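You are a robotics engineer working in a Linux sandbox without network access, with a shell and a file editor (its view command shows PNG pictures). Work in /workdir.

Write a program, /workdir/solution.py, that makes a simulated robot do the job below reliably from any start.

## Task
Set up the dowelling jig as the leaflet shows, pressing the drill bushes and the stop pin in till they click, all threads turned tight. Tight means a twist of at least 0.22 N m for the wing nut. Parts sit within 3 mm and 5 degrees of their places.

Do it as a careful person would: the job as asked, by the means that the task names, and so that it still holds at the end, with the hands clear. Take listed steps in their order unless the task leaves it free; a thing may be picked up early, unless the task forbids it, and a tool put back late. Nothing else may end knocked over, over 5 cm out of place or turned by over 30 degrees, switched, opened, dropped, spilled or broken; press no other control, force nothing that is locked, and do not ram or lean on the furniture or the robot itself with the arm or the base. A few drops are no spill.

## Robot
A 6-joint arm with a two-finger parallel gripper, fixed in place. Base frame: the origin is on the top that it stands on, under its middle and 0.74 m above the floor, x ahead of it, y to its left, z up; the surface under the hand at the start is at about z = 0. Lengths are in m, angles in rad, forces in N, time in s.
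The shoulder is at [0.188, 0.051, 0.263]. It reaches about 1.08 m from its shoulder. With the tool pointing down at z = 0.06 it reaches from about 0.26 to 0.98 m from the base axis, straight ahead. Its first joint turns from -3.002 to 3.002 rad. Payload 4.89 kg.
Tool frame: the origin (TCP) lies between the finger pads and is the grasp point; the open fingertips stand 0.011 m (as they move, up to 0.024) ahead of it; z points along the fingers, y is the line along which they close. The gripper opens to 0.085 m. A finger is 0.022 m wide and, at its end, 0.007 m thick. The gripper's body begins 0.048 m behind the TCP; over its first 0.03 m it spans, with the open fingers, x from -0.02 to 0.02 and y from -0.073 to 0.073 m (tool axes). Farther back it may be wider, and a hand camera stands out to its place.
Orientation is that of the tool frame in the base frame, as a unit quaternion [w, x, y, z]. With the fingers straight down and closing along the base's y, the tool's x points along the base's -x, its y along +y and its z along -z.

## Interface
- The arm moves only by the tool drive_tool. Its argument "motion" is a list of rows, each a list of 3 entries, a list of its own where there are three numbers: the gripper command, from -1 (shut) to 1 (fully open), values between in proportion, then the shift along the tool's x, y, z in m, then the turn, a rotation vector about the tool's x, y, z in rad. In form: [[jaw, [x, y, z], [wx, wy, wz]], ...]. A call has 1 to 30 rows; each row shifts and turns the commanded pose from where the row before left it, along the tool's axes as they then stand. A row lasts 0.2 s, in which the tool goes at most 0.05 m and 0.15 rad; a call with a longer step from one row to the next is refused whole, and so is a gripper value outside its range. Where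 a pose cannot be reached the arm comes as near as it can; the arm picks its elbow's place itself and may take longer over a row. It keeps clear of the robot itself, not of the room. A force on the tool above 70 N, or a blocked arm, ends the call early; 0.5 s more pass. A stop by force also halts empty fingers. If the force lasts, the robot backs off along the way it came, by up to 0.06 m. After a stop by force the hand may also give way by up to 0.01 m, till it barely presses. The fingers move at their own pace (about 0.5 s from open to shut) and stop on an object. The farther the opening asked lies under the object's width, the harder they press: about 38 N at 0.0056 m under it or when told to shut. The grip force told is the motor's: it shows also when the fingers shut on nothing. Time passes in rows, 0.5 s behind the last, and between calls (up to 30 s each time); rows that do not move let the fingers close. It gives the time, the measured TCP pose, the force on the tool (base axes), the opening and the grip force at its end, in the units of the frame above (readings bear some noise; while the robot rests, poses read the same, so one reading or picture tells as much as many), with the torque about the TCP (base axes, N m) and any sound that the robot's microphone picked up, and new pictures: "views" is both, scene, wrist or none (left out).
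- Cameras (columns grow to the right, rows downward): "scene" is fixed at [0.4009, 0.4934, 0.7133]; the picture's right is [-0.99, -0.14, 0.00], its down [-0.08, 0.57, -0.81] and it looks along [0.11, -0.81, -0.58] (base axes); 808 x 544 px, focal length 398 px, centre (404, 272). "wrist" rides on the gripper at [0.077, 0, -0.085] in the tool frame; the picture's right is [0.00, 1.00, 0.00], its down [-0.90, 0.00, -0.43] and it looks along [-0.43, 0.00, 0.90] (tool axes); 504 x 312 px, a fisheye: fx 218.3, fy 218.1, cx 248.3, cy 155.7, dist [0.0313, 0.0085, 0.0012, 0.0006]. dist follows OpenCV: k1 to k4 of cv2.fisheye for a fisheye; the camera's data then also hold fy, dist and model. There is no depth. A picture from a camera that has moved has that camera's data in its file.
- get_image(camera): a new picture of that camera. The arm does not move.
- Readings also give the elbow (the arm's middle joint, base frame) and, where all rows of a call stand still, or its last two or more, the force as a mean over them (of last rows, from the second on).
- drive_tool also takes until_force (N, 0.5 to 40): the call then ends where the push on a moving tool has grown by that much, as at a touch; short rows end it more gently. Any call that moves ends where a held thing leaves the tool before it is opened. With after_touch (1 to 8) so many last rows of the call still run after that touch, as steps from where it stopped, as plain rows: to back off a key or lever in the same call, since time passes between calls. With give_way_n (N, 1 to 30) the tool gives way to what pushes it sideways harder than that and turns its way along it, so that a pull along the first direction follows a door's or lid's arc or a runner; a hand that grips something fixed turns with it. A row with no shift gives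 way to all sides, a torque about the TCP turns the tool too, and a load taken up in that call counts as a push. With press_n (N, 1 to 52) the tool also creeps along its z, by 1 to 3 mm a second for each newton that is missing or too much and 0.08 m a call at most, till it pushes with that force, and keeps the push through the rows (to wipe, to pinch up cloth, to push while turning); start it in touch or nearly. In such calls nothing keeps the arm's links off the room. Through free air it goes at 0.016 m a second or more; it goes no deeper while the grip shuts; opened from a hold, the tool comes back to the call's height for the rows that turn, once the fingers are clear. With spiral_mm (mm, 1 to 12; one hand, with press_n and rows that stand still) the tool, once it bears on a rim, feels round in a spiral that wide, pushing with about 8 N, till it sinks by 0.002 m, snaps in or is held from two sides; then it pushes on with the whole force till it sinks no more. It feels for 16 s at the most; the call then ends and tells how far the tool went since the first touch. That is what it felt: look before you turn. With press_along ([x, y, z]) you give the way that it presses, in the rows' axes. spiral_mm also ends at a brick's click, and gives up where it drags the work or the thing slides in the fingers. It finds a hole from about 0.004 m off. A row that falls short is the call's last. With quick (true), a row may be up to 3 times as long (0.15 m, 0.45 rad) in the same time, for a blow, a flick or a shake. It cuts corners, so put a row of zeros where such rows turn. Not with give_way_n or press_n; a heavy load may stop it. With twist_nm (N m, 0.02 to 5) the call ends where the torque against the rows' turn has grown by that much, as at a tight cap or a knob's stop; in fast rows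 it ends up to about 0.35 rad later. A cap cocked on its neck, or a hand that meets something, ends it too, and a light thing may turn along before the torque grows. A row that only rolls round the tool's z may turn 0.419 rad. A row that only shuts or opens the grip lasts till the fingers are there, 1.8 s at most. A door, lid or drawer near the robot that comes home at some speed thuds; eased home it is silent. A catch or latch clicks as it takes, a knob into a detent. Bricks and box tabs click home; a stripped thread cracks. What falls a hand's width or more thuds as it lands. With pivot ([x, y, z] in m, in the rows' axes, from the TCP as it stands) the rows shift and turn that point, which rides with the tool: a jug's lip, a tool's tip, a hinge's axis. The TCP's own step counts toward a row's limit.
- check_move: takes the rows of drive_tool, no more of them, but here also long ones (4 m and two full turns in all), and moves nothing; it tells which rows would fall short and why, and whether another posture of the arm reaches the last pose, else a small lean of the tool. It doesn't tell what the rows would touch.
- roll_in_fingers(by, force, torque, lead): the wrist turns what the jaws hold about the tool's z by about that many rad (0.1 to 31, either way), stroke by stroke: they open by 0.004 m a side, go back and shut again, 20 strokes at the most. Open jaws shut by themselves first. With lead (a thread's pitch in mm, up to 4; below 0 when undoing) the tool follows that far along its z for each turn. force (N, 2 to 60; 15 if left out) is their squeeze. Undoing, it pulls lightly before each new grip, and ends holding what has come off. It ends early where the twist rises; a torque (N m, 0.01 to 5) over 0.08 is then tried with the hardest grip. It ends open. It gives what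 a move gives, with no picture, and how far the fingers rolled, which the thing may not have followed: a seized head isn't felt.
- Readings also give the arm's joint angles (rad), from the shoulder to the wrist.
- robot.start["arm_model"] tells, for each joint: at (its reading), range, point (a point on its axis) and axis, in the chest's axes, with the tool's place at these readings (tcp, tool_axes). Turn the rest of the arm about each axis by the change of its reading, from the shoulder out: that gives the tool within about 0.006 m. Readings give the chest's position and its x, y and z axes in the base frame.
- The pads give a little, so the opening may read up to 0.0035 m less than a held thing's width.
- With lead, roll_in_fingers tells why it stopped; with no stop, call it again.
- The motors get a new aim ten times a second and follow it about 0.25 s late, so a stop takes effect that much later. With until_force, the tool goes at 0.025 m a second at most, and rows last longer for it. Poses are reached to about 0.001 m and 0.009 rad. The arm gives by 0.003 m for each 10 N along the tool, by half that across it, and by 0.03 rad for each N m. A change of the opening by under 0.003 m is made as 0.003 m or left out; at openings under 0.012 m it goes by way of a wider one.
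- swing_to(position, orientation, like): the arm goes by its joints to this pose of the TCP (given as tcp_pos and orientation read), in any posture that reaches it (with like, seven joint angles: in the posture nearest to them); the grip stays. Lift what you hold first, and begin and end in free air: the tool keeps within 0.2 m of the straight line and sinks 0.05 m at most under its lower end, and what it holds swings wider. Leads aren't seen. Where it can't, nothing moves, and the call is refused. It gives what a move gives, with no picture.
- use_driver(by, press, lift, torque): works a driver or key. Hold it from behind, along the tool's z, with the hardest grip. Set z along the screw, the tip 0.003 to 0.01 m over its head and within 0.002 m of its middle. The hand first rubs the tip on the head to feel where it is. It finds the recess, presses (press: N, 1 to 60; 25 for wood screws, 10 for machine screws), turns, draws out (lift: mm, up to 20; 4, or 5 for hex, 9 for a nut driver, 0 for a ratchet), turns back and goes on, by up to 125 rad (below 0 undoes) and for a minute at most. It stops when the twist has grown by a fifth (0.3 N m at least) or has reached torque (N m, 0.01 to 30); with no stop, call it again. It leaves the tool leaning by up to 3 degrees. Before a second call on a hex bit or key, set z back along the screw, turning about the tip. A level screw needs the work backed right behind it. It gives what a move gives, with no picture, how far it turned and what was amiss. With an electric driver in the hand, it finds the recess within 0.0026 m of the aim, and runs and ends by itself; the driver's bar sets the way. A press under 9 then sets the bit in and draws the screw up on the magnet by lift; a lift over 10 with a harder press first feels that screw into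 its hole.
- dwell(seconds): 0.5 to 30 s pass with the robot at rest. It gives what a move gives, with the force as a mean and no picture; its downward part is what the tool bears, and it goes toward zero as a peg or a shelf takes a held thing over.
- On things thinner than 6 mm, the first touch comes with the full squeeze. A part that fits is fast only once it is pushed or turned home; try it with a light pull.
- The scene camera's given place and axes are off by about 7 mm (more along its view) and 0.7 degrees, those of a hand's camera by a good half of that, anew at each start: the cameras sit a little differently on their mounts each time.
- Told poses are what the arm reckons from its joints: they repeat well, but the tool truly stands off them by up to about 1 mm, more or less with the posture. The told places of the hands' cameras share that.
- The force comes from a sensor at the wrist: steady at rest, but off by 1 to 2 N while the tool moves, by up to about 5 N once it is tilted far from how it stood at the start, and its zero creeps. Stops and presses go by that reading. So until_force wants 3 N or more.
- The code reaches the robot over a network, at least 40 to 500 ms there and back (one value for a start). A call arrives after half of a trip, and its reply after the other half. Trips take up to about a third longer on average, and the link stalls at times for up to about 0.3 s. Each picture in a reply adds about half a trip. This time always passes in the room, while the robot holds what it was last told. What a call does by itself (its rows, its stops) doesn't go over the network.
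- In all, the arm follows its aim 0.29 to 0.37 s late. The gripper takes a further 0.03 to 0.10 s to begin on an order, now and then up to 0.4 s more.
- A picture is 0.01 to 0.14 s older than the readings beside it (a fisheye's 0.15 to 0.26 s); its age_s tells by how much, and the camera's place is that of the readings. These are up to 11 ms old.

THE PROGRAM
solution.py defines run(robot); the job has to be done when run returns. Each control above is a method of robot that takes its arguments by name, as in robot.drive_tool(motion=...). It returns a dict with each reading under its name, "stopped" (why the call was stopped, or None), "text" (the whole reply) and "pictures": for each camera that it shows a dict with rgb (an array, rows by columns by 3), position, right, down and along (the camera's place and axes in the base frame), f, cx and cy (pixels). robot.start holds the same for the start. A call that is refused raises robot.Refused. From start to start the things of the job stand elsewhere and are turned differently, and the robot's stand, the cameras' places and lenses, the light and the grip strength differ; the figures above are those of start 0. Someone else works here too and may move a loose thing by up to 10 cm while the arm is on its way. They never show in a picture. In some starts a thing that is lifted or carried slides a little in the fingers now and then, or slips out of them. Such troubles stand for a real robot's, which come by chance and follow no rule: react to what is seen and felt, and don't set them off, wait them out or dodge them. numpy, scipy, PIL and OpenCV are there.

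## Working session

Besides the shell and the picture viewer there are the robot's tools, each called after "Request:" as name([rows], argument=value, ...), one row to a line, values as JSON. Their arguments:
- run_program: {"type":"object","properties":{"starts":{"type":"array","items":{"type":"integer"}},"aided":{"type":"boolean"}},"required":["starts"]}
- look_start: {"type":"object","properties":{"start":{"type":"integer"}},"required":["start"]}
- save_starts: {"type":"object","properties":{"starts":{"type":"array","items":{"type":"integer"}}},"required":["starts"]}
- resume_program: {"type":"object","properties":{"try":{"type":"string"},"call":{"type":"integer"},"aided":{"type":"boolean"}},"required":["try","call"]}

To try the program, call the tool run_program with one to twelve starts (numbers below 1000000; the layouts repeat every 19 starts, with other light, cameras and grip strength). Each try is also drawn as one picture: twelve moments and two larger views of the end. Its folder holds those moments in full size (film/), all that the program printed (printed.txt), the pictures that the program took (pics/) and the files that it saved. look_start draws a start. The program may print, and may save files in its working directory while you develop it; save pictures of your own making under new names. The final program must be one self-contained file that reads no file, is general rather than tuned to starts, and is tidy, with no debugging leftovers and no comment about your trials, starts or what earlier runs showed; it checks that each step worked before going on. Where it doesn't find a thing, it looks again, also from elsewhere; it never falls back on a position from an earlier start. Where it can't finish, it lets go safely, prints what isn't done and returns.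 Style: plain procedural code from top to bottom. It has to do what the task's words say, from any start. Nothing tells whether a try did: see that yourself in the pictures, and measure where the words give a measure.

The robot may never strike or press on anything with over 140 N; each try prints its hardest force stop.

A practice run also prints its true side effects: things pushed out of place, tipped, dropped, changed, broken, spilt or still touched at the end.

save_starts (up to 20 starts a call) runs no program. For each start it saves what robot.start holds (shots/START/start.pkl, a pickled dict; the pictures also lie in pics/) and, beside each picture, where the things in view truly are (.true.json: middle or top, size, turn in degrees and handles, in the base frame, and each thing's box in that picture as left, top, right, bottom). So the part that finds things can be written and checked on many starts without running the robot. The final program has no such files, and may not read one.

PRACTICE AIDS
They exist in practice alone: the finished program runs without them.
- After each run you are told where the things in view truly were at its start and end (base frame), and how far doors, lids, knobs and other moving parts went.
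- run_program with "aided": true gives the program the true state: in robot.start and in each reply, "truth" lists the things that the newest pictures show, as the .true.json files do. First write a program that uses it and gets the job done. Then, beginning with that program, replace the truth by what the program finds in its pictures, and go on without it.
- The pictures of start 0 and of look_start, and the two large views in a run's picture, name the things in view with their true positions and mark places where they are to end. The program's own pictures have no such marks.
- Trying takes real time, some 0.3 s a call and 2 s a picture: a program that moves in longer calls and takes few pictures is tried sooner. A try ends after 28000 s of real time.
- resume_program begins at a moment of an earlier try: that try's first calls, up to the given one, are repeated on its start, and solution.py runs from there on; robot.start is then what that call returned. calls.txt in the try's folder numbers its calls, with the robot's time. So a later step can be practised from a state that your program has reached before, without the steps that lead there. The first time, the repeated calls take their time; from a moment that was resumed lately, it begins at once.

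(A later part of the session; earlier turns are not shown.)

Request:
run_program(starts=[15200,15202,15203,15204,15205,15206,15211,15215,15214,15217,15207,15209])

```text
start 15200: the program ran to its end; ended at 1965 s after 950 calls; force stops 0; side effects: none; picture: runs/059_start15200/film.png
truly, at the start (base frame, m): jig riser middle [0.739, -0.314, 0.012], turned 135.0 degrees; jig riser middle [0.807, -0.18, 0.012], turned 9.0 degrees; guide bar middle [0.656, 0.046, 0.011], turned -57.0 degrees; red drill bush middle [0.497, -0.006, 0.012], turned 10.0 degrees; yellow drill bush middle [0.427, 0.005, 0.013], turned -18.0 degrees; blue drill bush middle [0.361, -0.118, 0.016], turned 166.0 degrees; stop pin middle [0.474, -0.283, 0.009], turned -37.0 degrees; wing nut middle [0.877, -0.036, 0.009], turned 55.0 degrees; wing nut middle [0.781, -0.12, 0.009], turned -139.0 degrees; jig leaflet middle [0.476, -0.444, 0.133], turned -177.0 degrees
truly, at the end (base frame, m): jig riser middle [0.66, -0.202, 0.03], turned 159.0 degrees; jig riser middle [0.441, -0.202, 0.03], turned -25.0 degrees; guide bar middle [0.55, -0.202, 0.053], turned -180.0 degrees; red drill bush middle [0.598, -0.202, 0.06], turned -74.0 degrees; yellow drill bush middle [0.55, -0.202, 0.06], turned 92.0 degrees; blue drill bush middle [0.502, -0.202, 0.06], turned 177.0 degrees; stop pin middle [0.61, -0.145, 0.023], turned 17.0 degrees; wing nut middle [0.44, -0.202, 0.075], turned -130.0 degrees; wing nut middle [0.66, -0.202, 0.075], turned -72.0 degrees; jig leaflet middle [0.476, -0.444, 0.133], turned -177.0 degrees
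The jig is set up.

start 15202: the program ran to its end; ended at 1207 s after 661 calls; force stops 0; side effects: none; picture: runs/059_start15202/film.png
truly, at the start (base frame, m): jig riser middle [0.526, -0.132, 0.012], turned 171.0 degrees; jig riser middle [0.848, -0.272, 0.012], turned 69.0 degrees; guide bar middle [0.729, -0.159, 0.011], turned 114.0 degrees; red drill bush middle [0.171, -0.211, 0.012], turned 71.0 degrees; yellow drill bush middle [0.332, -0.353, 0.013], turned -103.0 degrees; blue drill bush middle [0.458, -0.376, 0.016], turned 59.0 degrees; stop pin middle [0.248, -0.33, 0.009], turned -80.0 degrees; wing nut middle [0.761, -0.319, 0.009], turned -156.0 degrees; wing nut middle [0.901, -0.216, 0.009], turned -38.0 degrees; jig leaflet middle [0.444, -0.552, 0.133], turned 176.0 degrees
truly, at the end (base frame, m): jig riser middle [0.66, -0.302, 0.03], turned 173.0 degrees; jig riser middle [0.44, -0.302, 0.03], turned 35.0 degrees; guide bar middle [0.55, -0.301, 0.053], turned 180.0 degrees; red drill bush middle [0.598, -0.301, 0.06], turned 166.0 degrees; yellow drill bush middle [0.55, -0.301, 0.06], turned 118.0 degrees; blue drill bush middle [0.502, -0.301, 0.06], turned 75.0 degrees; stop pin middle [0.61, -0.245, 0.023], turned 15.0 degrees; wing nut middle [0.44, -0.302, 0.075], turned -84.0 degrees; wing nut middle [0.66, -0.302, 0.075], turned -93.0 degrees; jig leaflet middle [0.444, -0.552, 0.133], turned 176.0 degrees
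The jig is set up.

start 15203: the program ran to its end; ended at 1324 s after 679 calls; force stops 0; side effects: none; picture: runs/059_start15203/film.png
truly, at the start (base frame, m): jig riser middle [0.665, -0.533, 0.012], turned 26.0 degrees; jig riser middle [0.708, -0.484, 0.012], turned 11.0 degrees; guide bar middle [0.708, -0.161, 0.011], turned -64.0 degrees; red drill bush middle [0.302, -0.195, 0.012], turned 61.0 degrees; yellow drill bush middle [0.565, -0.026, 0.013], turned 174.0 degrees; blue drill bush middle [0.526, 0.02, 0.016], turned -32.0 degrees; stop pin middle [0.491, -0.418, 0.009], turned -176.0 degrees; wing nut middle [0.865, -0.557, 0.009], turned -93.0 degrees; wing nut middle [0.857, -0.339, 0.009], turned 98.0 degrees
truly, at the end (base frame, m): jig riser middle [0.607, -0.397, 0.03], turned 37.0 degrees; jig riser middle [0.451, -0.241, 0.03], turned 13.0 degrees; guide bar middle [0.528, -0.319, 0.053], turned 135.0 degrees; red drill bush middle [0.562, -0.353, 0.06], turned 104.0 degrees; yellow drill bush middle [0.528, -0.319, 0.06], turned 104.0 degrees; blue drill bush middle [0.495, -0.285, 0.06], turned -62.0 degrees; stop pin middle [0.612, -0.322, 0.023], turned -10.0 degrees; wing nut middle [0.451, -0.242, 0.075], turned -140.0 degrees; wing nut middle [0.607, -0.397, 0.075], turned -141.0 degrees; jig leaflet middle [0.371, -0.55, 0.133], turned 128.0 degrees
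The jig is set up.

start 15204: the program ran to its end; ended at 1242 s after 663 calls; force stops 0; side effects: none; picture: runs/059_start15204/film.png
truly, at the start (base frame, m): jig riser middle [0.78, -0.33, 0.012], turned 32.0 degrees; jig riser middle [0.947, -0.365, 0.012], turned 61.0 degrees; guide bar middle [0.528, -0.169, 0.011], turned 0.0 degrees; red drill bush middle [0.362, -0.381, 0.012], turned 10.0 degrees; yellow drill bush middle [0.382, -0.025, 0.013], turned -160.0 degrees; blue drill bush middle [0.498, -0.042, 0.016], turned 159.0 degrees; stop pin middle [0.207, -0.255, 0.009], turned 76.0 degrees; wing nut middle [0.87, -0.157, 0.009], turned 48.0 degrees; wing nut middle [0.581, -0.054, 0.009], turned 142.0 degrees; jig leaflet middle [0.439, -0.548, 0.133], turned -174.0 degrees
truly, at the end (base frame, m): jig riser middle [0.66, -0.301, 0.03], turned 37.0 degrees; jig riser middle [0.44, -0.301, 0.03], turned 32.0 degrees; guide bar middle [0.551, -0.301, 0.053], turned 180.0 degrees; red drill bush middle [0.599, -0.301, 0.06], turned 172.0 degrees; yellow drill bush middle [0.551, -0.301, 0.06], turned 120.0 degrees; blue drill bush middle [0.503, -0.301, 0.06], turned 137.0 degrees; stop pin middle [0.61, -0.245, 0.023], turned 103.0 degrees; wing nut middle [0.44, -0.302, 0.075], turned -167.0 degrees; wing nut middle [0.66, -0.302, 0.075], turned 19.0 degrees; jig leaflet middle [0.439, -0.548, 0.133], turned -174.0 degrees
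The jig is set up.

start 15205: the program ran to its end; ended at 1378 s after 658 calls; force stops 0; side effects: none; picture: runs/059_start15205/film.png
truly, at the start (base frame, m): jig riser middle [0.781, -0.44, 0.012], turned 4.0 degrees; jig riser middle [0.565, -0.025, 0.012], turned -138.0 degrees; guide bar middle [0.596, -0.148, 0.011], turned -4.0 degrees; red drill bush middle [0.503, -0.062, 0.012], turned -69.0 degrees; yellow drill bush middle [0.437, -0.388, 0.013], turned -118.0 degrees; blue drill bush middle [0.369, -0.204, 0.016], turned 76.0 degrees; stop pin middle [0.363, -0.321, 0.009], turned -97.0 degrees; wing nut middle [0.552, -0.392, 0.009], turned 34.0 degrees; wing nut middle [0.753, -0.049, 0.009], turned 73.0 degrees
truly, at the end (base frame, m): jig riser middle [0.44, -0.303, 0.03], turned 2.0 degrees; jig riser middle [0.66, -0.302, 0.03], turned -160.0 degrees; guide bar middle [0.55, -0.302, 0.053], turned 180.0 degrees; red drill bush middle [0.598, -0.302, 0.06], turned 105.0 degrees; yellow drill bush middle [0.55, -0.302, 0.06], turned -91.0 degrees; blue drill bush middle [0.502, -0.302, 0.06], turned 76.0 degrees; stop pin middle [0.61, -0.245, 0.023], turned 51.0 degrees; wing nut middle [0.66, -0.302, 0.075], turned 38.0 degrees; wing nut middle [0.44, -0.302, 0.075], turned 155.0 degrees; jig leaflet middle [0.605, -0.592, 0.133], turned -176.0 degrees
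The jig is set up.

start 15206: the program ran to its end; ended at 1420 s after 710 calls; force stops 0; side effects: none; picture: runs/059_start15206/film.png
truly, at the start (base frame, m): jig riser middle [0.192, -0.83, 0.012], turned 175.0 degrees; jig riser middle [0.131, -0.836, 0.012], turned -64.0 degrees; guide bar middle [0.29, -0.6, 0.011], turned -90.0 degrees; red drill bush middle [0.219, -0.218, 0.012], turned 68.0 degrees; yellow drill bush middle [0.252, -0.581, 0.013], turned -89.0 degrees; blue drill bush middle [0.38, -0.538, 0.016], turned -62.0 degrees; stop pin middle [0.299, -0.314, 0.009], turned -60.0 degrees; wing nut middle [0.152, -0.924, 0.009], turned -29.0 degrees; wing nut middle [0.301, -0.799, 0.009], turned 176.0 degrees; jig leaflet middle [-0.115, -0.549, 0.133], turned 96.0 degrees
truly, at the end (base frame, m): guide bar middle [0.149, -0.6, 0.053], turned 90.0 degrees; red drill bush middle [0.148, -0.648, 0.06], turned 69.0 degrees; yellow drill bush middle [0.149, -0.6, 0.06], turned -31.0 degrees; blue drill bush middle [0.149, -0.552, 0.06], turned -85.0 degrees; stop pin middle [0.205, -0.66, 0.023], turned -46.0 degrees; wing nut middle [0.148, -0.49, 0.075], turned -174.0 degrees; wing nut middle [0.148, -0.71, 0.075], turned -67.0 degrees; jig leaflet middle [-0.115, -0.549, 0.133], turned 96.0 degrees
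The jig is set up.

start 15211: the program ran to its end; ended at 1266 s after 636 calls; force stops 0; side effects: none; picture: runs/059_start15211/film.png
truly, at the start (base frame, m): jig riser middle [0.785, -0.136, 0.012], turned -34.0 degrees; jig riser middle [0.849, -0.242, 0.012], turned -24.0 degrees; guide bar middle [0.636, -0.035, 0.011], turned -118.0 degrees; red drill bush middle [0.434, -0.125, 0.012], turned -39.0 degrees; yellow drill bush middle [0.347, -0.133, 0.013], turned -155.0 degrees; blue drill bush middle [0.209, -0.251, 0.016], turned 21.0 degrees; stop pin middle [0.315, -0.367, 0.009], turned -62.0 degrees; wing nut middle [0.578, -0.386, 0.009], turned -82.0 degrees; wing nut middle [0.957, -0.354, 0.009], turned -118.0 degrees; jig leaflet middle [0.547, -0.556, 0.133], turned 174.0 degrees
truly, at the end (base frame, m): jig riser middle [0.71, -0.303, 0.03], turned -31.0 degrees; jig riser middle [0.489, -0.302, 0.03], turned -51.0 degrees; guide bar middle [0.6, -0.303, 0.053], turned -180.0 degrees; red drill bush middle [0.648, -0.303, 0.06], turned 93.0 degrees; yellow drill bush middle [0.6, -0.303, 0.06], turned 120.0 degrees; blue drill bush middle [0.552, -0.303, 0.06], turned 61.0 degrees; stop pin middle [0.66, -0.245, 0.023], turned 30.0 degrees; wing nut middle [0.71, -0.302, 0.075], turned -69.0 degrees; wing nut middle [0.49, -0.302, 0.075], turned -114.0 degrees; jig leaflet middle [0.547, -0.556, 0.133], turned 174.0 degrees
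The jig is set up.

start 15215: the program ran to its end; ended at 1095 s after 647 calls; force stops 0; side effects: none; picture: runs/059_start15215/film.png
truly, at the start (base frame, m): jig riser middle [0.661, -0.386, 0.012], turned -169.0 degrees; jig riser middle [0.922, -0.093, 0.012], turned 39.0 degrees; guide bar middle [0.6, -0.077, 0.011], turned 34.0 degrees; red drill bush middle [0.361, -0.382, 0.012], turned 156.0 degrees; yellow drill bush middle [0.426, -0.243, 0.013], turned 82.0 degrees; blue drill bush middle [0.435, -0.106, 0.016], turned -2.0 degrees; stop pin middle [0.33, -0.134, 0.009], turned 55.0 degrees; wing nut middle [0.829, -0.271, 0.009], turned -179.0 degrees; wing nut middle [0.893, -0.212, 0.009], turned -78.0 degrees
truly, at the end (base frame, m): jig riser middle [0.49, -0.301, 0.03], turned 14.0 degrees; guide bar middle [0.601, -0.301, 0.053], turned 180.0 degrees; red drill bush middle [0.649, -0.301, 0.06], turned 135.0 degrees; yellow drill bush middle [0.601, -0.301, 0.06], turned 75.0 degrees; blue drill bush middle [0.553, -0.301, 0.06], turned -15.0 degrees; stop pin middle [0.66, -0.245, 0.023], turned 105.0 degrees; wing nut middle [0.71, -0.302, 0.075], turned 34.0 degrees; wing nut middle [0.49, -0.302, 0.075], turned -71.0 degrees; jig leaflet middle [0.629, -0.589, 0.133], turned -176.0 degrees
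The jig is set up.

start 15214: the program ran to its end; ended at 1239 s after 734 calls; force stops 0; side effects: none; picture: runs/059_start15214/film.png
truly, at the start (base frame, m): jig riser middle [1.026, -0.184, 0.012], turned 68.0 degrees; jig riser middle [0.861, -0.256, 0.012], turned -137.0 degrees; guide bar middle [0.654, -0.007, 0.011], turned -2.0 degrees; red drill bush middle [0.591, -0.096, 0.012], turned -68.0 degrees; yellow drill bush middle [0.405, -0.437, 0.013], turned -135.0 degrees; blue drill bush middle [0.361, -0.349, 0.016], turned -41.0 degrees; stop pin middle [0.482, -0.083, 0.009], turned -99.0 degrees; wing nut middle [0.94, -0.291, 0.009], turned 167.0 degrees; wing nut middle [0.629, -0.152, 0.009], turned -169.0 degrees
truly, at the end (base frame, m): jig riser middle [0.71, -0.251, 0.03], turned 56.0 degrees; jig riser middle [0.489, -0.252, 0.03], turned -170.0 degrees; guide bar middle [0.599, -0.252, 0.053], turned 180.0 degrees; red drill bush middle [0.647, -0.252, 0.06], turned 114.0 degrees; yellow drill bush middle [0.599, -0.252, 0.06], turned -108.0 degrees; blue drill bush middle [0.551, -0.252, 0.06], turned -8.0 degrees; stop pin middle [0.66, -0.195, 0.023], turned 29.0 degrees; wing nut middle [0.49, -0.252, 0.075], turned -152.0 degrees; wing nut middle [0.71, -0.252, 0.075], turned 94.0 degrees; jig leaflet middle [0.719, -0.49, 0.133], turned -171.0 degrees
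The jig is set up.

start 15217: the program ran to its end; ended at 1375 s after 791 calls; force stops 0; side effects: none; picture: runs/059_start15217/film.png
truly, at the start (base frame, m): jig riser middle [0.394, -0.754, 0.012], turned 169.0 degrees; jig riser middle [0.425, -0.812, 0.012], turned 90.0 degrees; guide bar middle [0.353, -0.503, 0.011], turned -44.0 degrees; red drill bush middle [-0.057, -0.407, 0.012], turned 59.0 degrees; yellow drill bush middle [0.342, -0.348, 0.013], turned 49.0 degrees; blue drill bush middle [0.095, -0.234, 0.016], turned -153.0 degrees; stop pin middle [0.126, -0.592, 0.009], turned 104.0 degrees; wing nut middle [0.352, -0.421, 0.009], turned -69.0 degrees; wing nut middle [0.488, -0.464, 0.009], turned 159.0 degrees
truly, at the end (base frame, m): jig riser middle [0.323, -0.68, 0.03], turned 170.0 degrees; jig riser middle [0.168, -0.525, 0.03], turned 74.0 degrees; guide bar middle [0.246, -0.602, 0.053], turned 135.0 degrees; red drill bush middle [0.279, -0.637, 0.06], turned 120.0 degrees; yellow drill bush middle [0.246, -0.602, 0.06], turned 89.0 degrees; blue drill bush middle [0.212, -0.568, 0.06], turned -18.0 degrees; stop pin middle [0.329, -0.605, 0.023], turned -28.0 degrees; wing nut middle [0.324, -0.68, 0.075], turned 4.0 degrees; wing nut middle [0.168, -0.525, 0.075], turned -115.0 degrees; jig leaflet middle [0.152, -0.859, 0.133], turned 123.0 degrees
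The jig is set up.

start 15207: the program ran to its end; ended at 1279 s after 650 calls; force stops 0; side effects: none; picture: runs/059_start15207/film.png
truly, at the start (base frame, m): jig riser middle [0.478, 0.055, 0.012], turned -63.0 degrees; jig riser middle [0.297, -0.084, 0.012], turned 52.0 degrees; guide bar middle [0.515, -0.185, 0.011], turned -176.0 degrees; red drill bush middle [0.719, -0.229, 0.012], turned -66.0 degrees; yellow drill bush middle [0.792, 0.046, 0.013], turned -149.0 degrees; blue drill bush middle [0.874, 0.042, 0.016], turned -55.0 degrees; stop pin middle [0.941, -0.194, 0.009], turned 27.0 degrees; wing nut middle [0.411, 0.055, 0.009], turned -147.0 degrees; wing nut middle [0.368, -0.308, 0.009], turned 113.0 degrees
truly, at the end (base frame, m): jig riser middle [0.49, -0.048, 0.03], turned -83.0 degrees; jig riser middle [0.711, -0.048, 0.03], turned 80.0 degrees; guide bar middle [0.6, -0.048, 0.053], turned -1.0 degrees; red drill bush middle [0.552, -0.048, 0.06], turned -76.0 degrees; yellow drill bush middle [0.6, -0.048, 0.06], turned -45.0 degrees; blue drill bush middle [0.648, -0.048, 0.06], turned -61.0 degrees; stop pin middle [0.54, -0.105, 0.023], turned -29.0 degrees; wing nut middle [0.49, -0.048, 0.075], turned 168.0 degrees; wing nut middle [0.71, -0.048, 0.075], turned 110.0 degrees; jig leaflet middle [0.5, 0.229, 0.133], turned 7.0 degrees
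The jig is set up.

start 15209: the program ran to its end; ended at 1127 s after 647 calls; force stops 0; side effects: none; picture: runs/059_start15209/film.png
truly, at the start (base frame, m): jig riser middle [0.941, -0.01, 0.012], turned 134.0 degrees; jig riser middle [0.786, -0.289, 0.012], turned 94.0 degrees; guide bar middle [0.541, 0.033, 0.011], turned 168.0 degrees; red drill bush middle [0.203, -0.12, 0.012], turned -64.0 degrees; yellow drill bush middle [0.25, -0.3, 0.013], turned 91.0 degrees; blue drill bush middle [0.42, -0.25, 0.016], turned 158.0 degrees; stop pin middle [0.428, -0.087, 0.009], turned 60.0 degrees; wing nut middle [0.814, -0.085, 0.009], turned -123.0 degrees; wing nut middle [0.64, -0.283, 0.009], turned -47.0 degrees; jig leaflet middle [0.584, -0.478, 0.133], turned 173.0 degrees
truly, at the end (base frame, m): jig riser middle [0.711, -0.202, 0.03], turned 107.0 degrees; jig riser middle [0.49, -0.201, 0.03], turned 107.0 degrees; guide bar middle [0.601, -0.202, 0.053], turned 180.0 degrees; red drill bush middle [0.649, -0.202, 0.06], turned 91.0 degrees; yellow drill bush middle [0.601, -0.202, 0.06], turned 135.0 degrees; blue drill bush middle [0.553, -0.201, 0.06], turned 179.0 degrees; stop pin middle [0.66, -0.145, 0.023], turned 30.0 degrees; wing nut middle [0.49, -0.202, 0.075], turned -116.0 degrees; wing nut middle [0.71, -0.202, 0.075], turned -157.0 degrees; jig leaflet middle [0.584, -0.478, 0.133], turned 173.0 degrees
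The jig is set up.
```

View /workdir/runs/059_start15206/film.png

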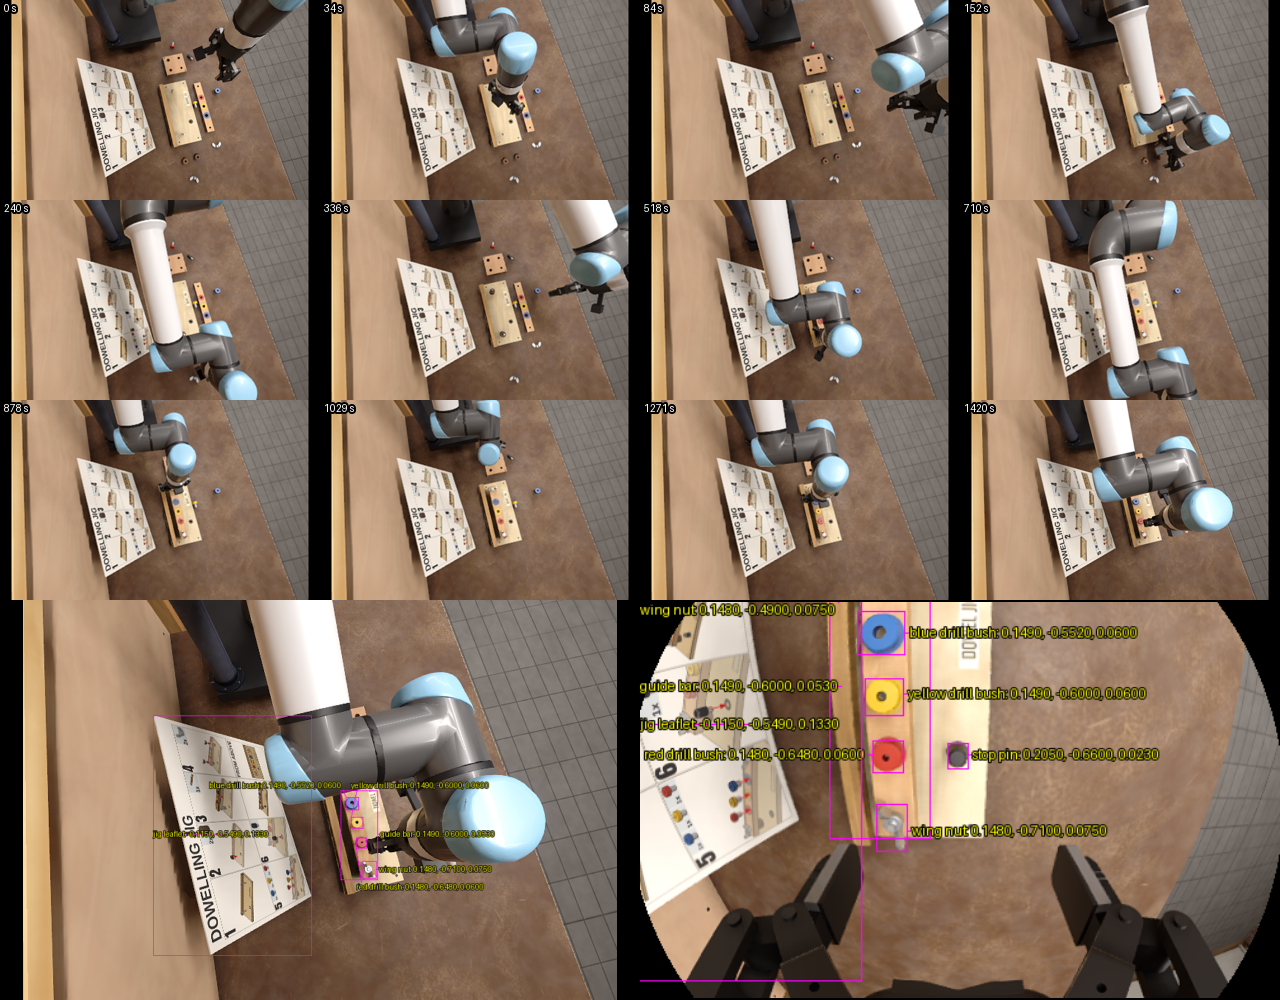

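View /workdir/runs/059_start15215/film.png

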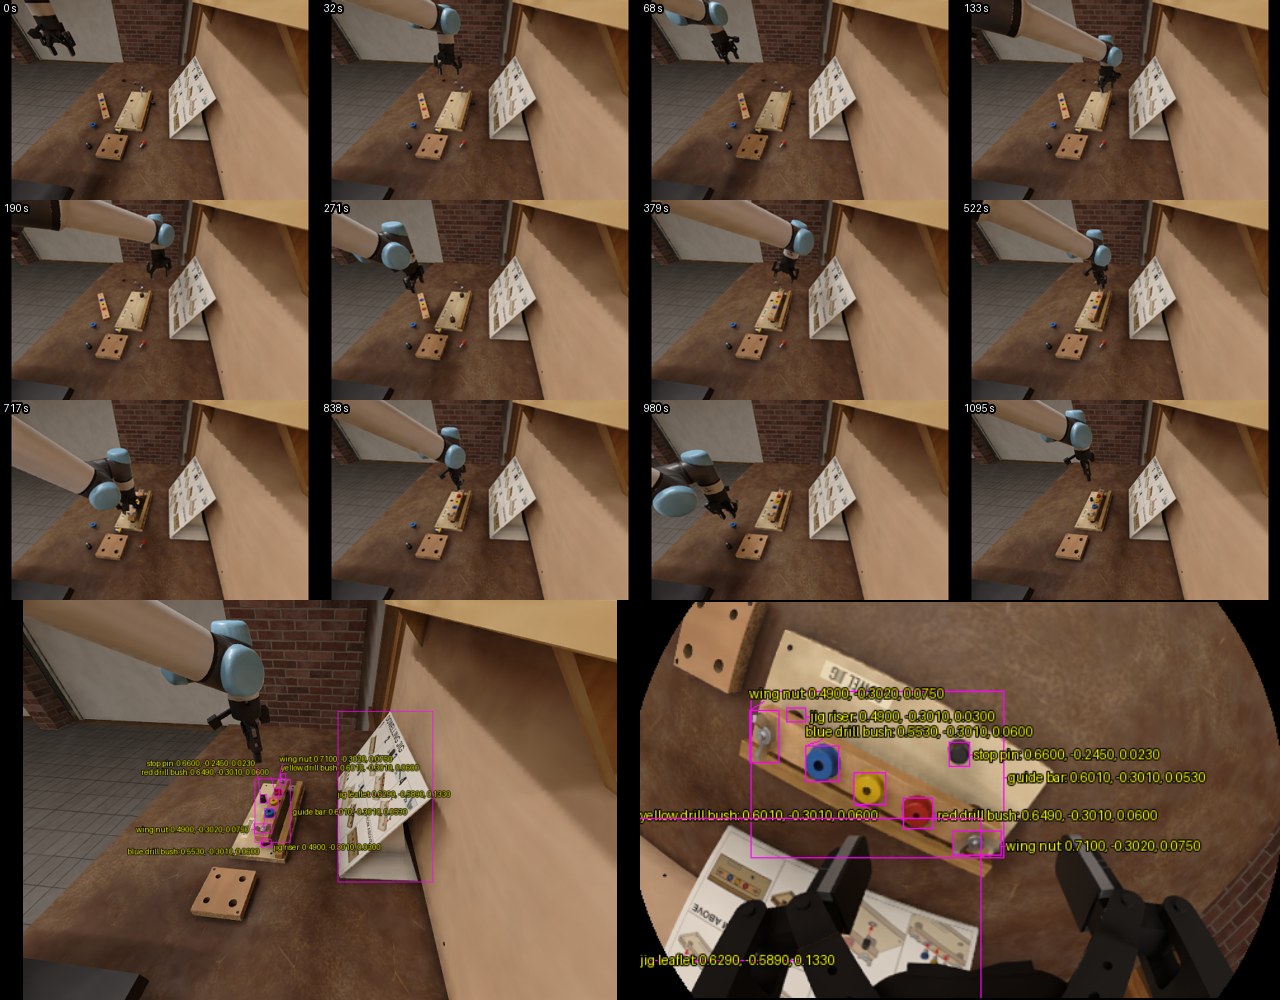

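View /workdir/runs/059_start15200/film.png

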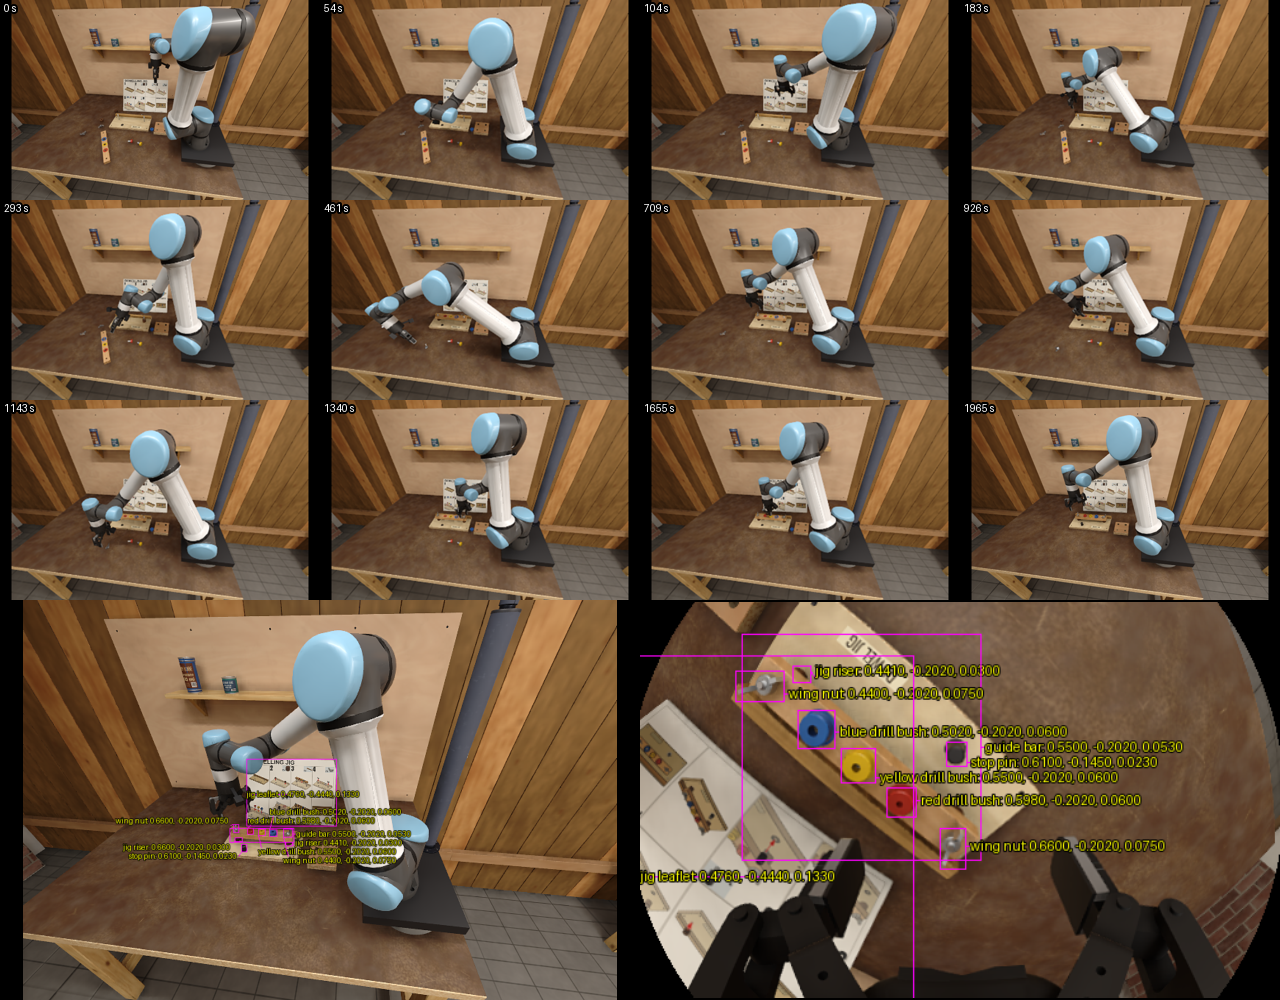

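```bash
cd /workdir; md5sum solution.py runs/059_start15200/solution.py; ls runs/059_start15206 runs/059_start15206/film; cat runs/059_start15206/printed.txt; head -3 runs/059_start15200/calls.txt; grep -v -E '^[0-9]+ [0-9.]+ s [a-z_]+$' runs/059_start152*/calls.txt | head; cat tmp/ov.py
```

```text
a3d9133c4ada6f061205297c50152f22  solution.py
a3d9133c4ada6f061205297c50152f22  runs/059_start15200/solution.py
runs/059_start15206:
calls.txt
film
film.png
pics
printed.txt
solution.py

runs/059_start15206/film:
00_0s.png
01_34s.png
02_84s.png
03_152s.png
04_240s.png
05_336s.png
06_518s.png
07_710s.png
08_878s.png
09_1029s.png
10_1271s.png
11_1420s.png
The jig is set up.
1 0.3 s get_image
2 1.9 s drive_tool
3 2.3 s get_image
import sys,os; sys.path.insert(0,'/workdir/tmp')
from lib import *
g=load(*ALL); globals().update(g)
def crop(job,v,P,half=.05,size=420,solids=(),label=''):
    W=spot(job.jig,np.array(P)/1000); c=project(v,W); r=half*v.focal[0]/np.linalg.norm(W-v.pose[:3,3]); k=size/2/r
    M=np.float32([[k,0,size/2-c[0]*k],[0,k,size/2-c[1]*k]])
    o=np.uint8(np.clip(cv2.warpAffine(v.rgb[...,::-1].copy(),M,(size,size),flags=cv2.INTER_CUBIC)*1.3,0,255))
    for s in solids:
        for q in project(v,edges_of([s],.004)[:,:3]): cv2.circle(o,np.int32((q-c)*k+size/2).tolist(),1,(0,255,0),-1)
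    cv2.putText(o,label,(5,20),0,.6,(0,255,0),1); return o
def sheet(ims,n=3):
    while len(ims)%n: ims.append(0*ims[0])
    cv2.imwrite('/workdir/tmp/a.png',np.vstack([np.hstack(ims[i:i+n]) for i in range(0,len(ims),n)]))
if __name__=='__main__':
    r=sys.argv[1]; job=run_job(g,r); ims=[]
    for a in sys.argv[2:]:
        ns,P=a.split('@'); P=[float(x) for x in P.split(',')]
        ims+=[crop(job,run_view(g,job,r,int(n)),P[:3],P[3]/1000 if len(P)>3 else .05,solids=[moved(s,job.jig) for s in (PLATE,FENCE)],label=n) for n in ns.split(',')]
    sheet(ims)
```

Request:
run_program(starts=[17101,17108,17110,17112,17113,17116,17118])

```text
start 17101: the program ran to its end; ended at 1131 s after 678 calls; force stops 0; side effects: none; picture: runs/060_start17101/film.png
truly, at the start (base frame, m): jig riser middle [0.811, -0.352, 0.012], turned 19.0 degrees; jig riser middle [0.676, -0.279, 0.012], turned -152.0 degrees; guide bar middle [0.707, -0.184, 0.011], turned -46.0 degrees; red drill bush middle [0.365, 0.012, 0.012], turned 153.0 degrees; yellow drill bush middle [0.348, -0.204, 0.013], turned -52.0 degrees; blue drill bush middle [0.289, -0.139, 0.016], turned -154.0 degrees; stop pin middle [0.493, -0.014, 0.009], turned 19.0 degrees; wing nut middle [0.928, -0.459, 0.009], turned -172.0 degrees; wing nut middle [0.707, -0.462, 0.009], turned -68.0 degrees; jig leaflet middle [0.295, -0.363, 0.133], turned 132.0 degrees; layout dye tin middle [0.411, -0.69, 0.568], turned 137.0 degrees
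truly, at the end (base frame, m): jig riser middle [0.451, -0.241, 0.03], turned -8.0 degrees; jig riser middle [0.606, -0.397, 0.03], turned -172.0 degrees; guide bar middle [0.529, -0.318, 0.053], turned 135.0 degrees; red drill bush middle [0.563, -0.352, 0.06], turned 0.0 degrees; yellow drill bush middle [0.529, -0.318, 0.06], turned -17.0 degrees; blue drill bush middle [0.495, -0.284, 0.06], turned -122.0 degrees; stop pin middle [0.612, -0.322, 0.023], turned 14.0 degrees; wing nut middle [0.451, -0.242, 0.075], turned -74.0 degrees; wing nut middle [0.607, -0.397, 0.075], turned -174.0 degrees; jig leaflet middle [0.295, -0.363, 0.133], turned 132.0 degrees
The jig is set up.

start 17108: the program ran to its end; ended at 1797 s after 1022 calls; force stops 0; side effects: none; picture: runs/060_start17108/film.png
truly, at the start (base frame, m): jig riser middle [0.394, 0.073, 0.012], turned 168.0 degrees; jig riser middle [0.295, -0.212, 0.012], turned 77.0 degrees; guide bar middle [0.439, -0.368, 0.011], turned -81.0 degrees; red drill bush middle [0.683, -0.348, 0.012], turned 19.0 degrees; yellow drill bush middle [0.792, -0.397, 0.02], turned -178.0 degrees; blue drill bush middle [0.724, -0.556, 0.016], turned -55.0 degrees; stop pin middle [0.746, -0.487, 0.009], turned 45.0 degrees; wing nut middle [0.246, -0.117, 0.009], turned 53.0 degrees; wing nut middle [0.407, -0.009, 0.009], turned -77.0 degrees
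truly, at the end (base frame, m): jig riser middle [0.681, -0.253, 0.03], turned 166.0 degrees; jig riser middle [0.525, -0.097, 0.03], turned 60.0 degrees; guide bar middle [0.602, -0.175, 0.053], turned -45.0 degrees; red drill bush middle [0.568, -0.141, 0.06], turned -105.0 degrees; yellow drill bush middle [0.602, -0.175, 0.06], turned -166.0 degrees; blue drill bush middle [0.636, -0.209, 0.06], turned -43.0 degrees; stop pin middle [0.52, -0.173, 0.023], turned -82.0 degrees; wing nut middle [0.68, -0.253, 0.075], turned 79.0 degrees; wing nut middle [0.525, -0.098, 0.075], turned -99.0 degrees; jig leaflet middle [0.738, 0.027, 0.133], turned -33.0 degrees
The jig is set up.

start 17110: the program ran to its end; ended at 1214 s after 715 calls; force stops 0; side effects: none; picture: runs/060_start17110/film.png
truly, at the start (base frame, m): jig riser middle [0.49, -0.105, 0.012], turned -108.0 degrees; jig riser middle [0.865, -0.106, 0.012], turned -157.0 degrees; guide bar middle [0.577, -0.156, 0.011], turned 0.0 degrees; red drill bush middle [0.356, -0.42, 0.012], turned -78.0 degrees; yellow drill bush middle [0.369, -0.076, 0.013], turned -67.0 degrees; blue drill bush middle [0.54, -0.4, 0.016], turned -33.0 degrees; stop pin middle [0.643, -0.091, 0.009], turned 122.0 degrees; wing nut middle [0.93, -0.388, 0.009], turned 123.0 degrees; wing nut middle [0.926, -0.277, 0.009], turned -156.0 degrees
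truly, at the end (base frame, m): jig riser middle [0.711, -0.302, 0.03], turned -122.0 degrees; jig riser middle [0.49, -0.301, 0.03], turned -179.0 degrees; guide bar middle [0.601, -0.302, 0.053], turned 180.0 degrees; red drill bush middle [0.649, -0.302, 0.06], turned 97.0 degrees; yellow drill bush middle [0.601, -0.302, 0.06], turned 119.0 degrees; blue drill bush middle [0.553, -0.302, 0.06], turned -24.0 degrees; stop pin middle [0.66, -0.245, 0.023], turned 31.0 degrees; wing nut middle [0.49, -0.302, 0.075], turned 155.0 degrees; wing nut middle [0.71, -0.302, 0.075], turned 20.0 degrees; jig leaflet middle [0.656, -0.541, 0.133], turned 178.0 degrees
The jig is set up.

start 17112: the program ran to its end; ended at 1245 s after 731 calls; force stops 0; side effects: none; picture: runs/060_start17112/film.png
truly, at the start (base frame, m): jig riser middle [0.375, -0.068, 0.012], turned 80.0 degrees; jig riser middle [0.406, -0.135, 0.012], turned -69.0 degrees; guide bar middle [0.563, -0.542, 0.011], turned 153.0 degrees; red drill bush middle [0.491, -0.366, 0.012], turned 132.0 degrees; yellow drill bush middle [0.83, -0.441, 0.013], turned -151.0 degrees; blue drill bush middle [0.791, -0.351, 0.016], turned 85.0 degrees; stop pin middle [0.776, -0.6, 0.009], turned 165.0 degrees; wing nut middle [0.34, -0.23, 0.009], turned 85.0 degrees; wing nut middle [0.416, -0.245, 0.009], turned 17.0 degrees
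truly, at the end (base frame, m): jig riser middle [0.524, -0.168, 0.03], turned 89.0 degrees; jig riser middle [0.681, -0.324, 0.03], turned -72.0 degrees; guide bar middle [0.602, -0.246, 0.053], turned -45.0 degrees; red drill bush middle [0.568, -0.212, 0.06], turned -105.0 degrees; yellow drill bush middle [0.602, -0.246, 0.06], turned 179.0 degrees; blue drill bush middle [0.636, -0.28, 0.06], turned 75.0 degrees; stop pin middle [0.52, -0.244, 0.023], turned -61.0 degrees; wing nut middle [0.68, -0.324, 0.075], turned 80.0 degrees; wing nut middle [0.525, -0.168, 0.075], turned 170.0 degrees; jig leaflet middle [0.706, -0.015, 0.133], turned -34.0 degrees
The jig is set up.

start 17113: the program ran to its end; ended at 1167 s after 636 calls; force stops 0; side effects: none; picture: runs/060_start17113/film.png
truly, at the start (base frame, m): jig riser middle [0.334, 0.104, 0.012], turned -155.0 degrees; jig riser middle [0.408, -0.162, 0.012], turned -179.0 degrees; guide bar middle [0.486, -0.371, 0.011], turned -50.0 degrees; red drill bush middle [0.647, -0.459, 0.012], turned 36.0 degrees; yellow drill bush middle [0.648, -0.098, 0.013], turned 77.0 degrees; blue drill bush middle [0.849, -0.318, 0.016], turned 117.0 degrees; stop pin middle [0.751, -0.512, 0.009], turned -70.0 degrees; wing nut middle [0.283, -0.264, 0.009], turned -67.0 degrees; wing nut middle [0.483, 0.018, 0.009], turned -78.0 degrees
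truly, at the end (base frame, m): jig riser middle [0.68, -0.253, 0.03], turned 173.0 degrees; jig riser middle [0.524, -0.097, 0.03], turned -155.0 degrees; guide bar middle [0.602, -0.176, 0.053], turned -45.0 degrees; red drill bush middle [0.568, -0.142, 0.06], turned -75.0 degrees; yellow drill bush middle [0.602, -0.176, 0.06], turned -105.0 degrees; blue drill bush middle [0.636, -0.21, 0.06], turned 107.0 degrees; stop pin middle [0.52, -0.173, 0.023], turned -77.0 degrees; wing nut middle [0.525, -0.098, 0.075], turned -176.0 degrees; wing nut middle [0.68, -0.253, 0.075], turned 81.0 degrees; jig leaflet middle [0.793, 0.008, 0.133], turned -36.0 degrees
The jig is set up.

start 17116: the program ran to its end; ended at 1244 s after 668 calls; force stops 0; side effects: none; picture: runs/060_start17116/film.png
truly, at the start (base frame, m): jig riser middle [0.686, -0.264, 0.012], turned -54.0 degrees; jig riser middle [0.981, -0.057, 0.012], turned 129.0 degrees; guide bar middle [0.757, 0.079, 0.011], turned -174.0 degrees; red drill bush middle [0.367, 0.054, 0.012], turned -116.0 degrees; yellow drill bush middle [0.383, -0.303, 0.013], turned -37.0 degrees; blue drill bush middle [0.44, 0.042, 0.016], turned -61.0 degrees; stop pin middle [0.414, -0.147, 0.009], turned -77.0 degrees; wing nut middle [1.036, -0.21, 0.009], turned -72.0 degrees; wing nut middle [0.827, -0.068, 0.009], turned 54.0 degrees
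truly, at the end (base frame, m): jig riser middle [0.49, -0.151, 0.03], turned -42.0 degrees; jig riser middle [0.709, -0.153, 0.03], turned 124.0 degrees; guide bar middle [0.6, -0.152, 0.053], turned 180.0 degrees; red drill bush middle [0.648, -0.152, 0.06], turned 120.0 degrees; yellow drill bush middle [0.6, -0.152, 0.06], turned 135.0 degrees; blue drill bush middle [0.552, -0.151, 0.06], turned -73.0 degrees; stop pin middle [0.66, -0.095, 0.023], turned -132.0 degrees; wing nut middle [0.49, -0.152, 0.075], turned -144.0 degrees; wing nut middle [0.71, -0.152, 0.075], turned -39.0 degrees; jig leaflet middle [0.686, -0.419, 0.133], turned 177.0 degrees
The jig is set up.

start 17118: the program ran to its end; ended at 1413 s after 814 calls; force stops 0; side effects: none; picture: runs/060_start17118/film.png
truly, at the start (base frame, m): jig riser middle [0.656, -0.112, 0.012], turned -81.0 degrees; jig riser middle [0.783, -0.124, 0.012], turned -12.0 degrees; guide bar middle [0.545, 0.026, 0.011], turned 93.0 degrees; red drill bush middle [0.476, -0.067, 0.012], turned -93.0 degrees; yellow drill bush middle [0.4, -0.363, 0.013], turned -57.0 degrees; blue drill bush middle [0.34, -0.422, 0.016], turned -91.0 degrees; stop pin middle [0.404, -0.064, 0.009], turned 33.0 degrees; wing nut middle [0.798, -0.291, 0.009], turned -92.0 degrees; wing nut middle [0.661, -0.332, 0.009], turned 160.0 degrees; jig leaflet middle [0.599, -0.52, 0.133], turned 173.0 degrees
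truly, at the end (base frame, m): jig riser middle [0.44, -0.252, 0.03], turned -46.0 degrees; guide bar middle [0.551, -0.252, 0.053], turned -180.0 degrees; red drill bush middle [0.599, -0.252, 0.06], turned 121.0 degrees; yellow drill bush middle [0.551, -0.252, 0.06], turned -45.0 degrees; blue drill bush middle [0.503, -0.252, 0.06], turned -71.0 degrees; stop pin middle [0.61, -0.195, 0.023], turned 47.0 degrees; wing nut middle [0.66, -0.252, 0.075], turned 173.0 degrees; wing nut middle [0.44, -0.252, 0.075], turned 65.0 degrees; jig leaflet middle [0.599, -0.52, 0.133], turned 173.0 degrees
The jig is set up.
```

View /workdir/runs/060_start17118/film.png

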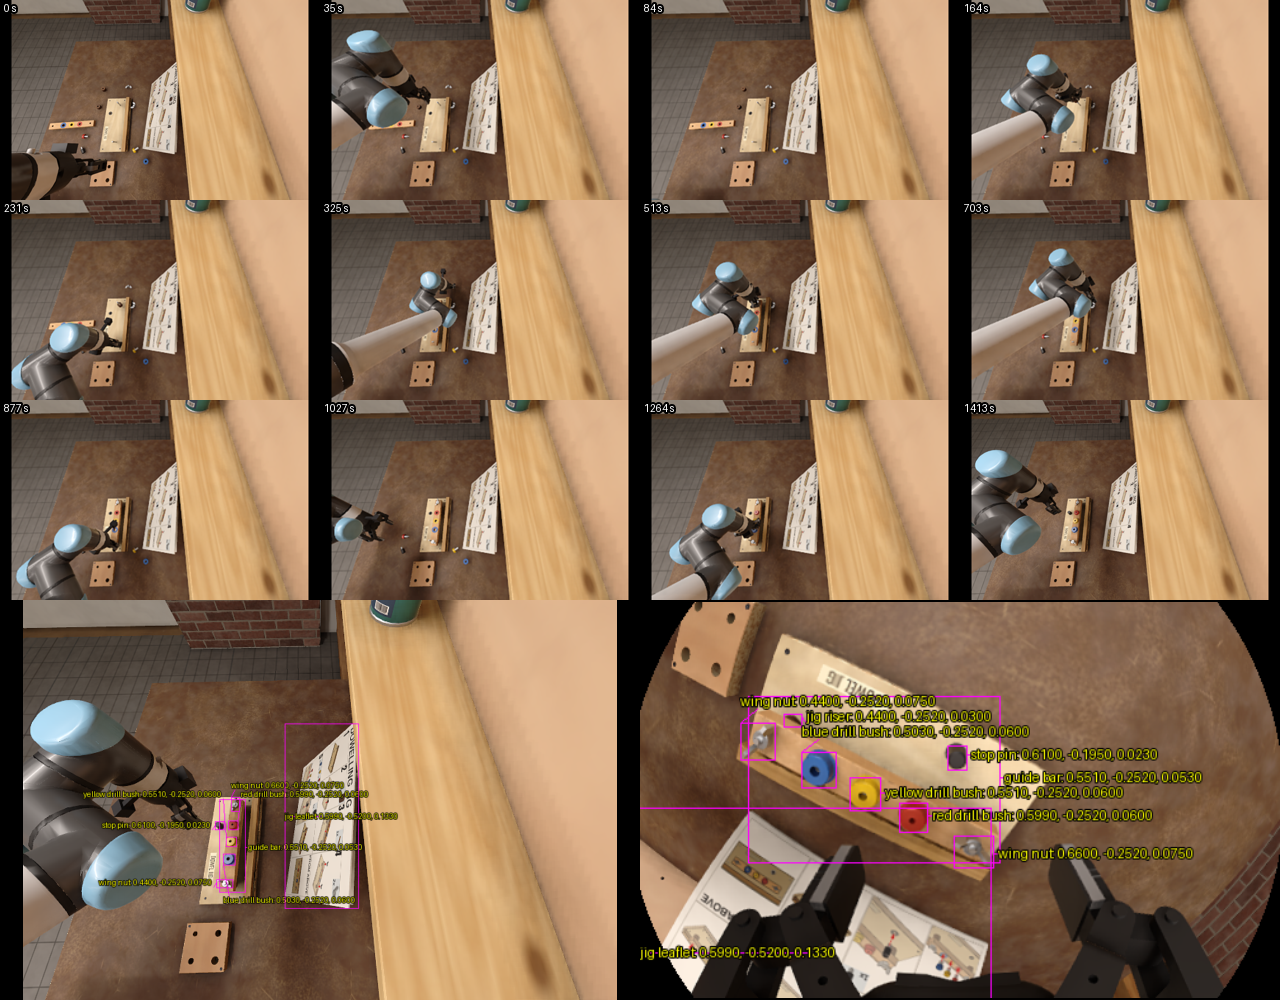

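View /workdir/runs/060_start17108/film.png

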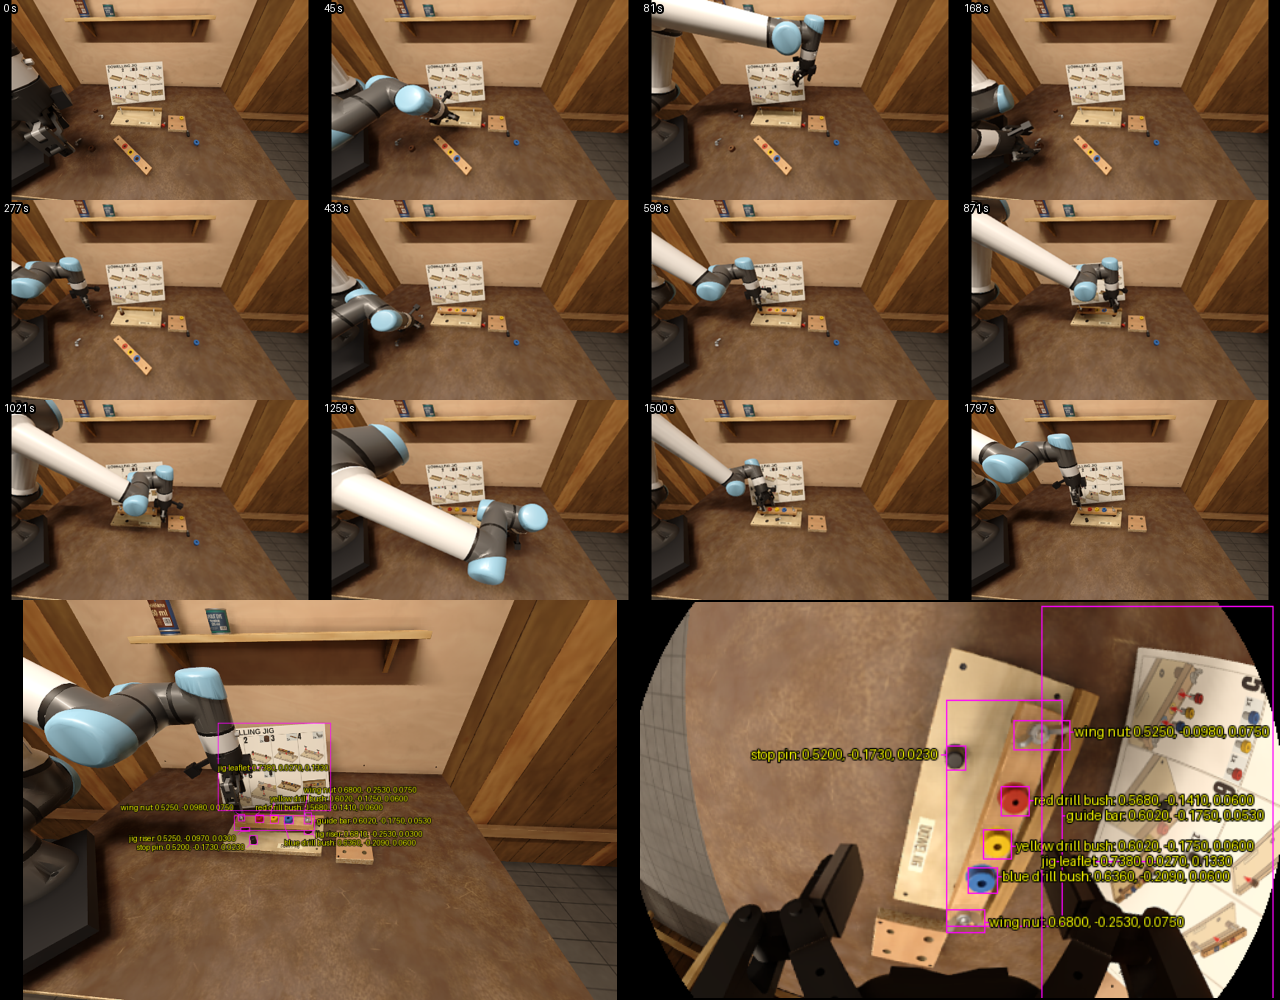

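```bash
cd /workdir; md5sum solution.py runs/060_start17118/solution.py; grep -n -i -E "open\(|truth|pickle|debug|trial|print\(" solution.py; grep -n "#" solution.py | grep -v -- "-----"
```

```text
a3d9133c4ada6f061205297c50152f22  solution.py
a3d9133c4ada6f061205297c50152f22  runs/060_start17118/solution.py
1656:        print("Nothing is done: the jig was not found.")
1665:        print("Not done: " + ", ".join(missing) + "." if missing else "The jig is set up.")
132:TIGHT = 0.36  # N m: the 0.22 asked for, with a margin for the sensor
```

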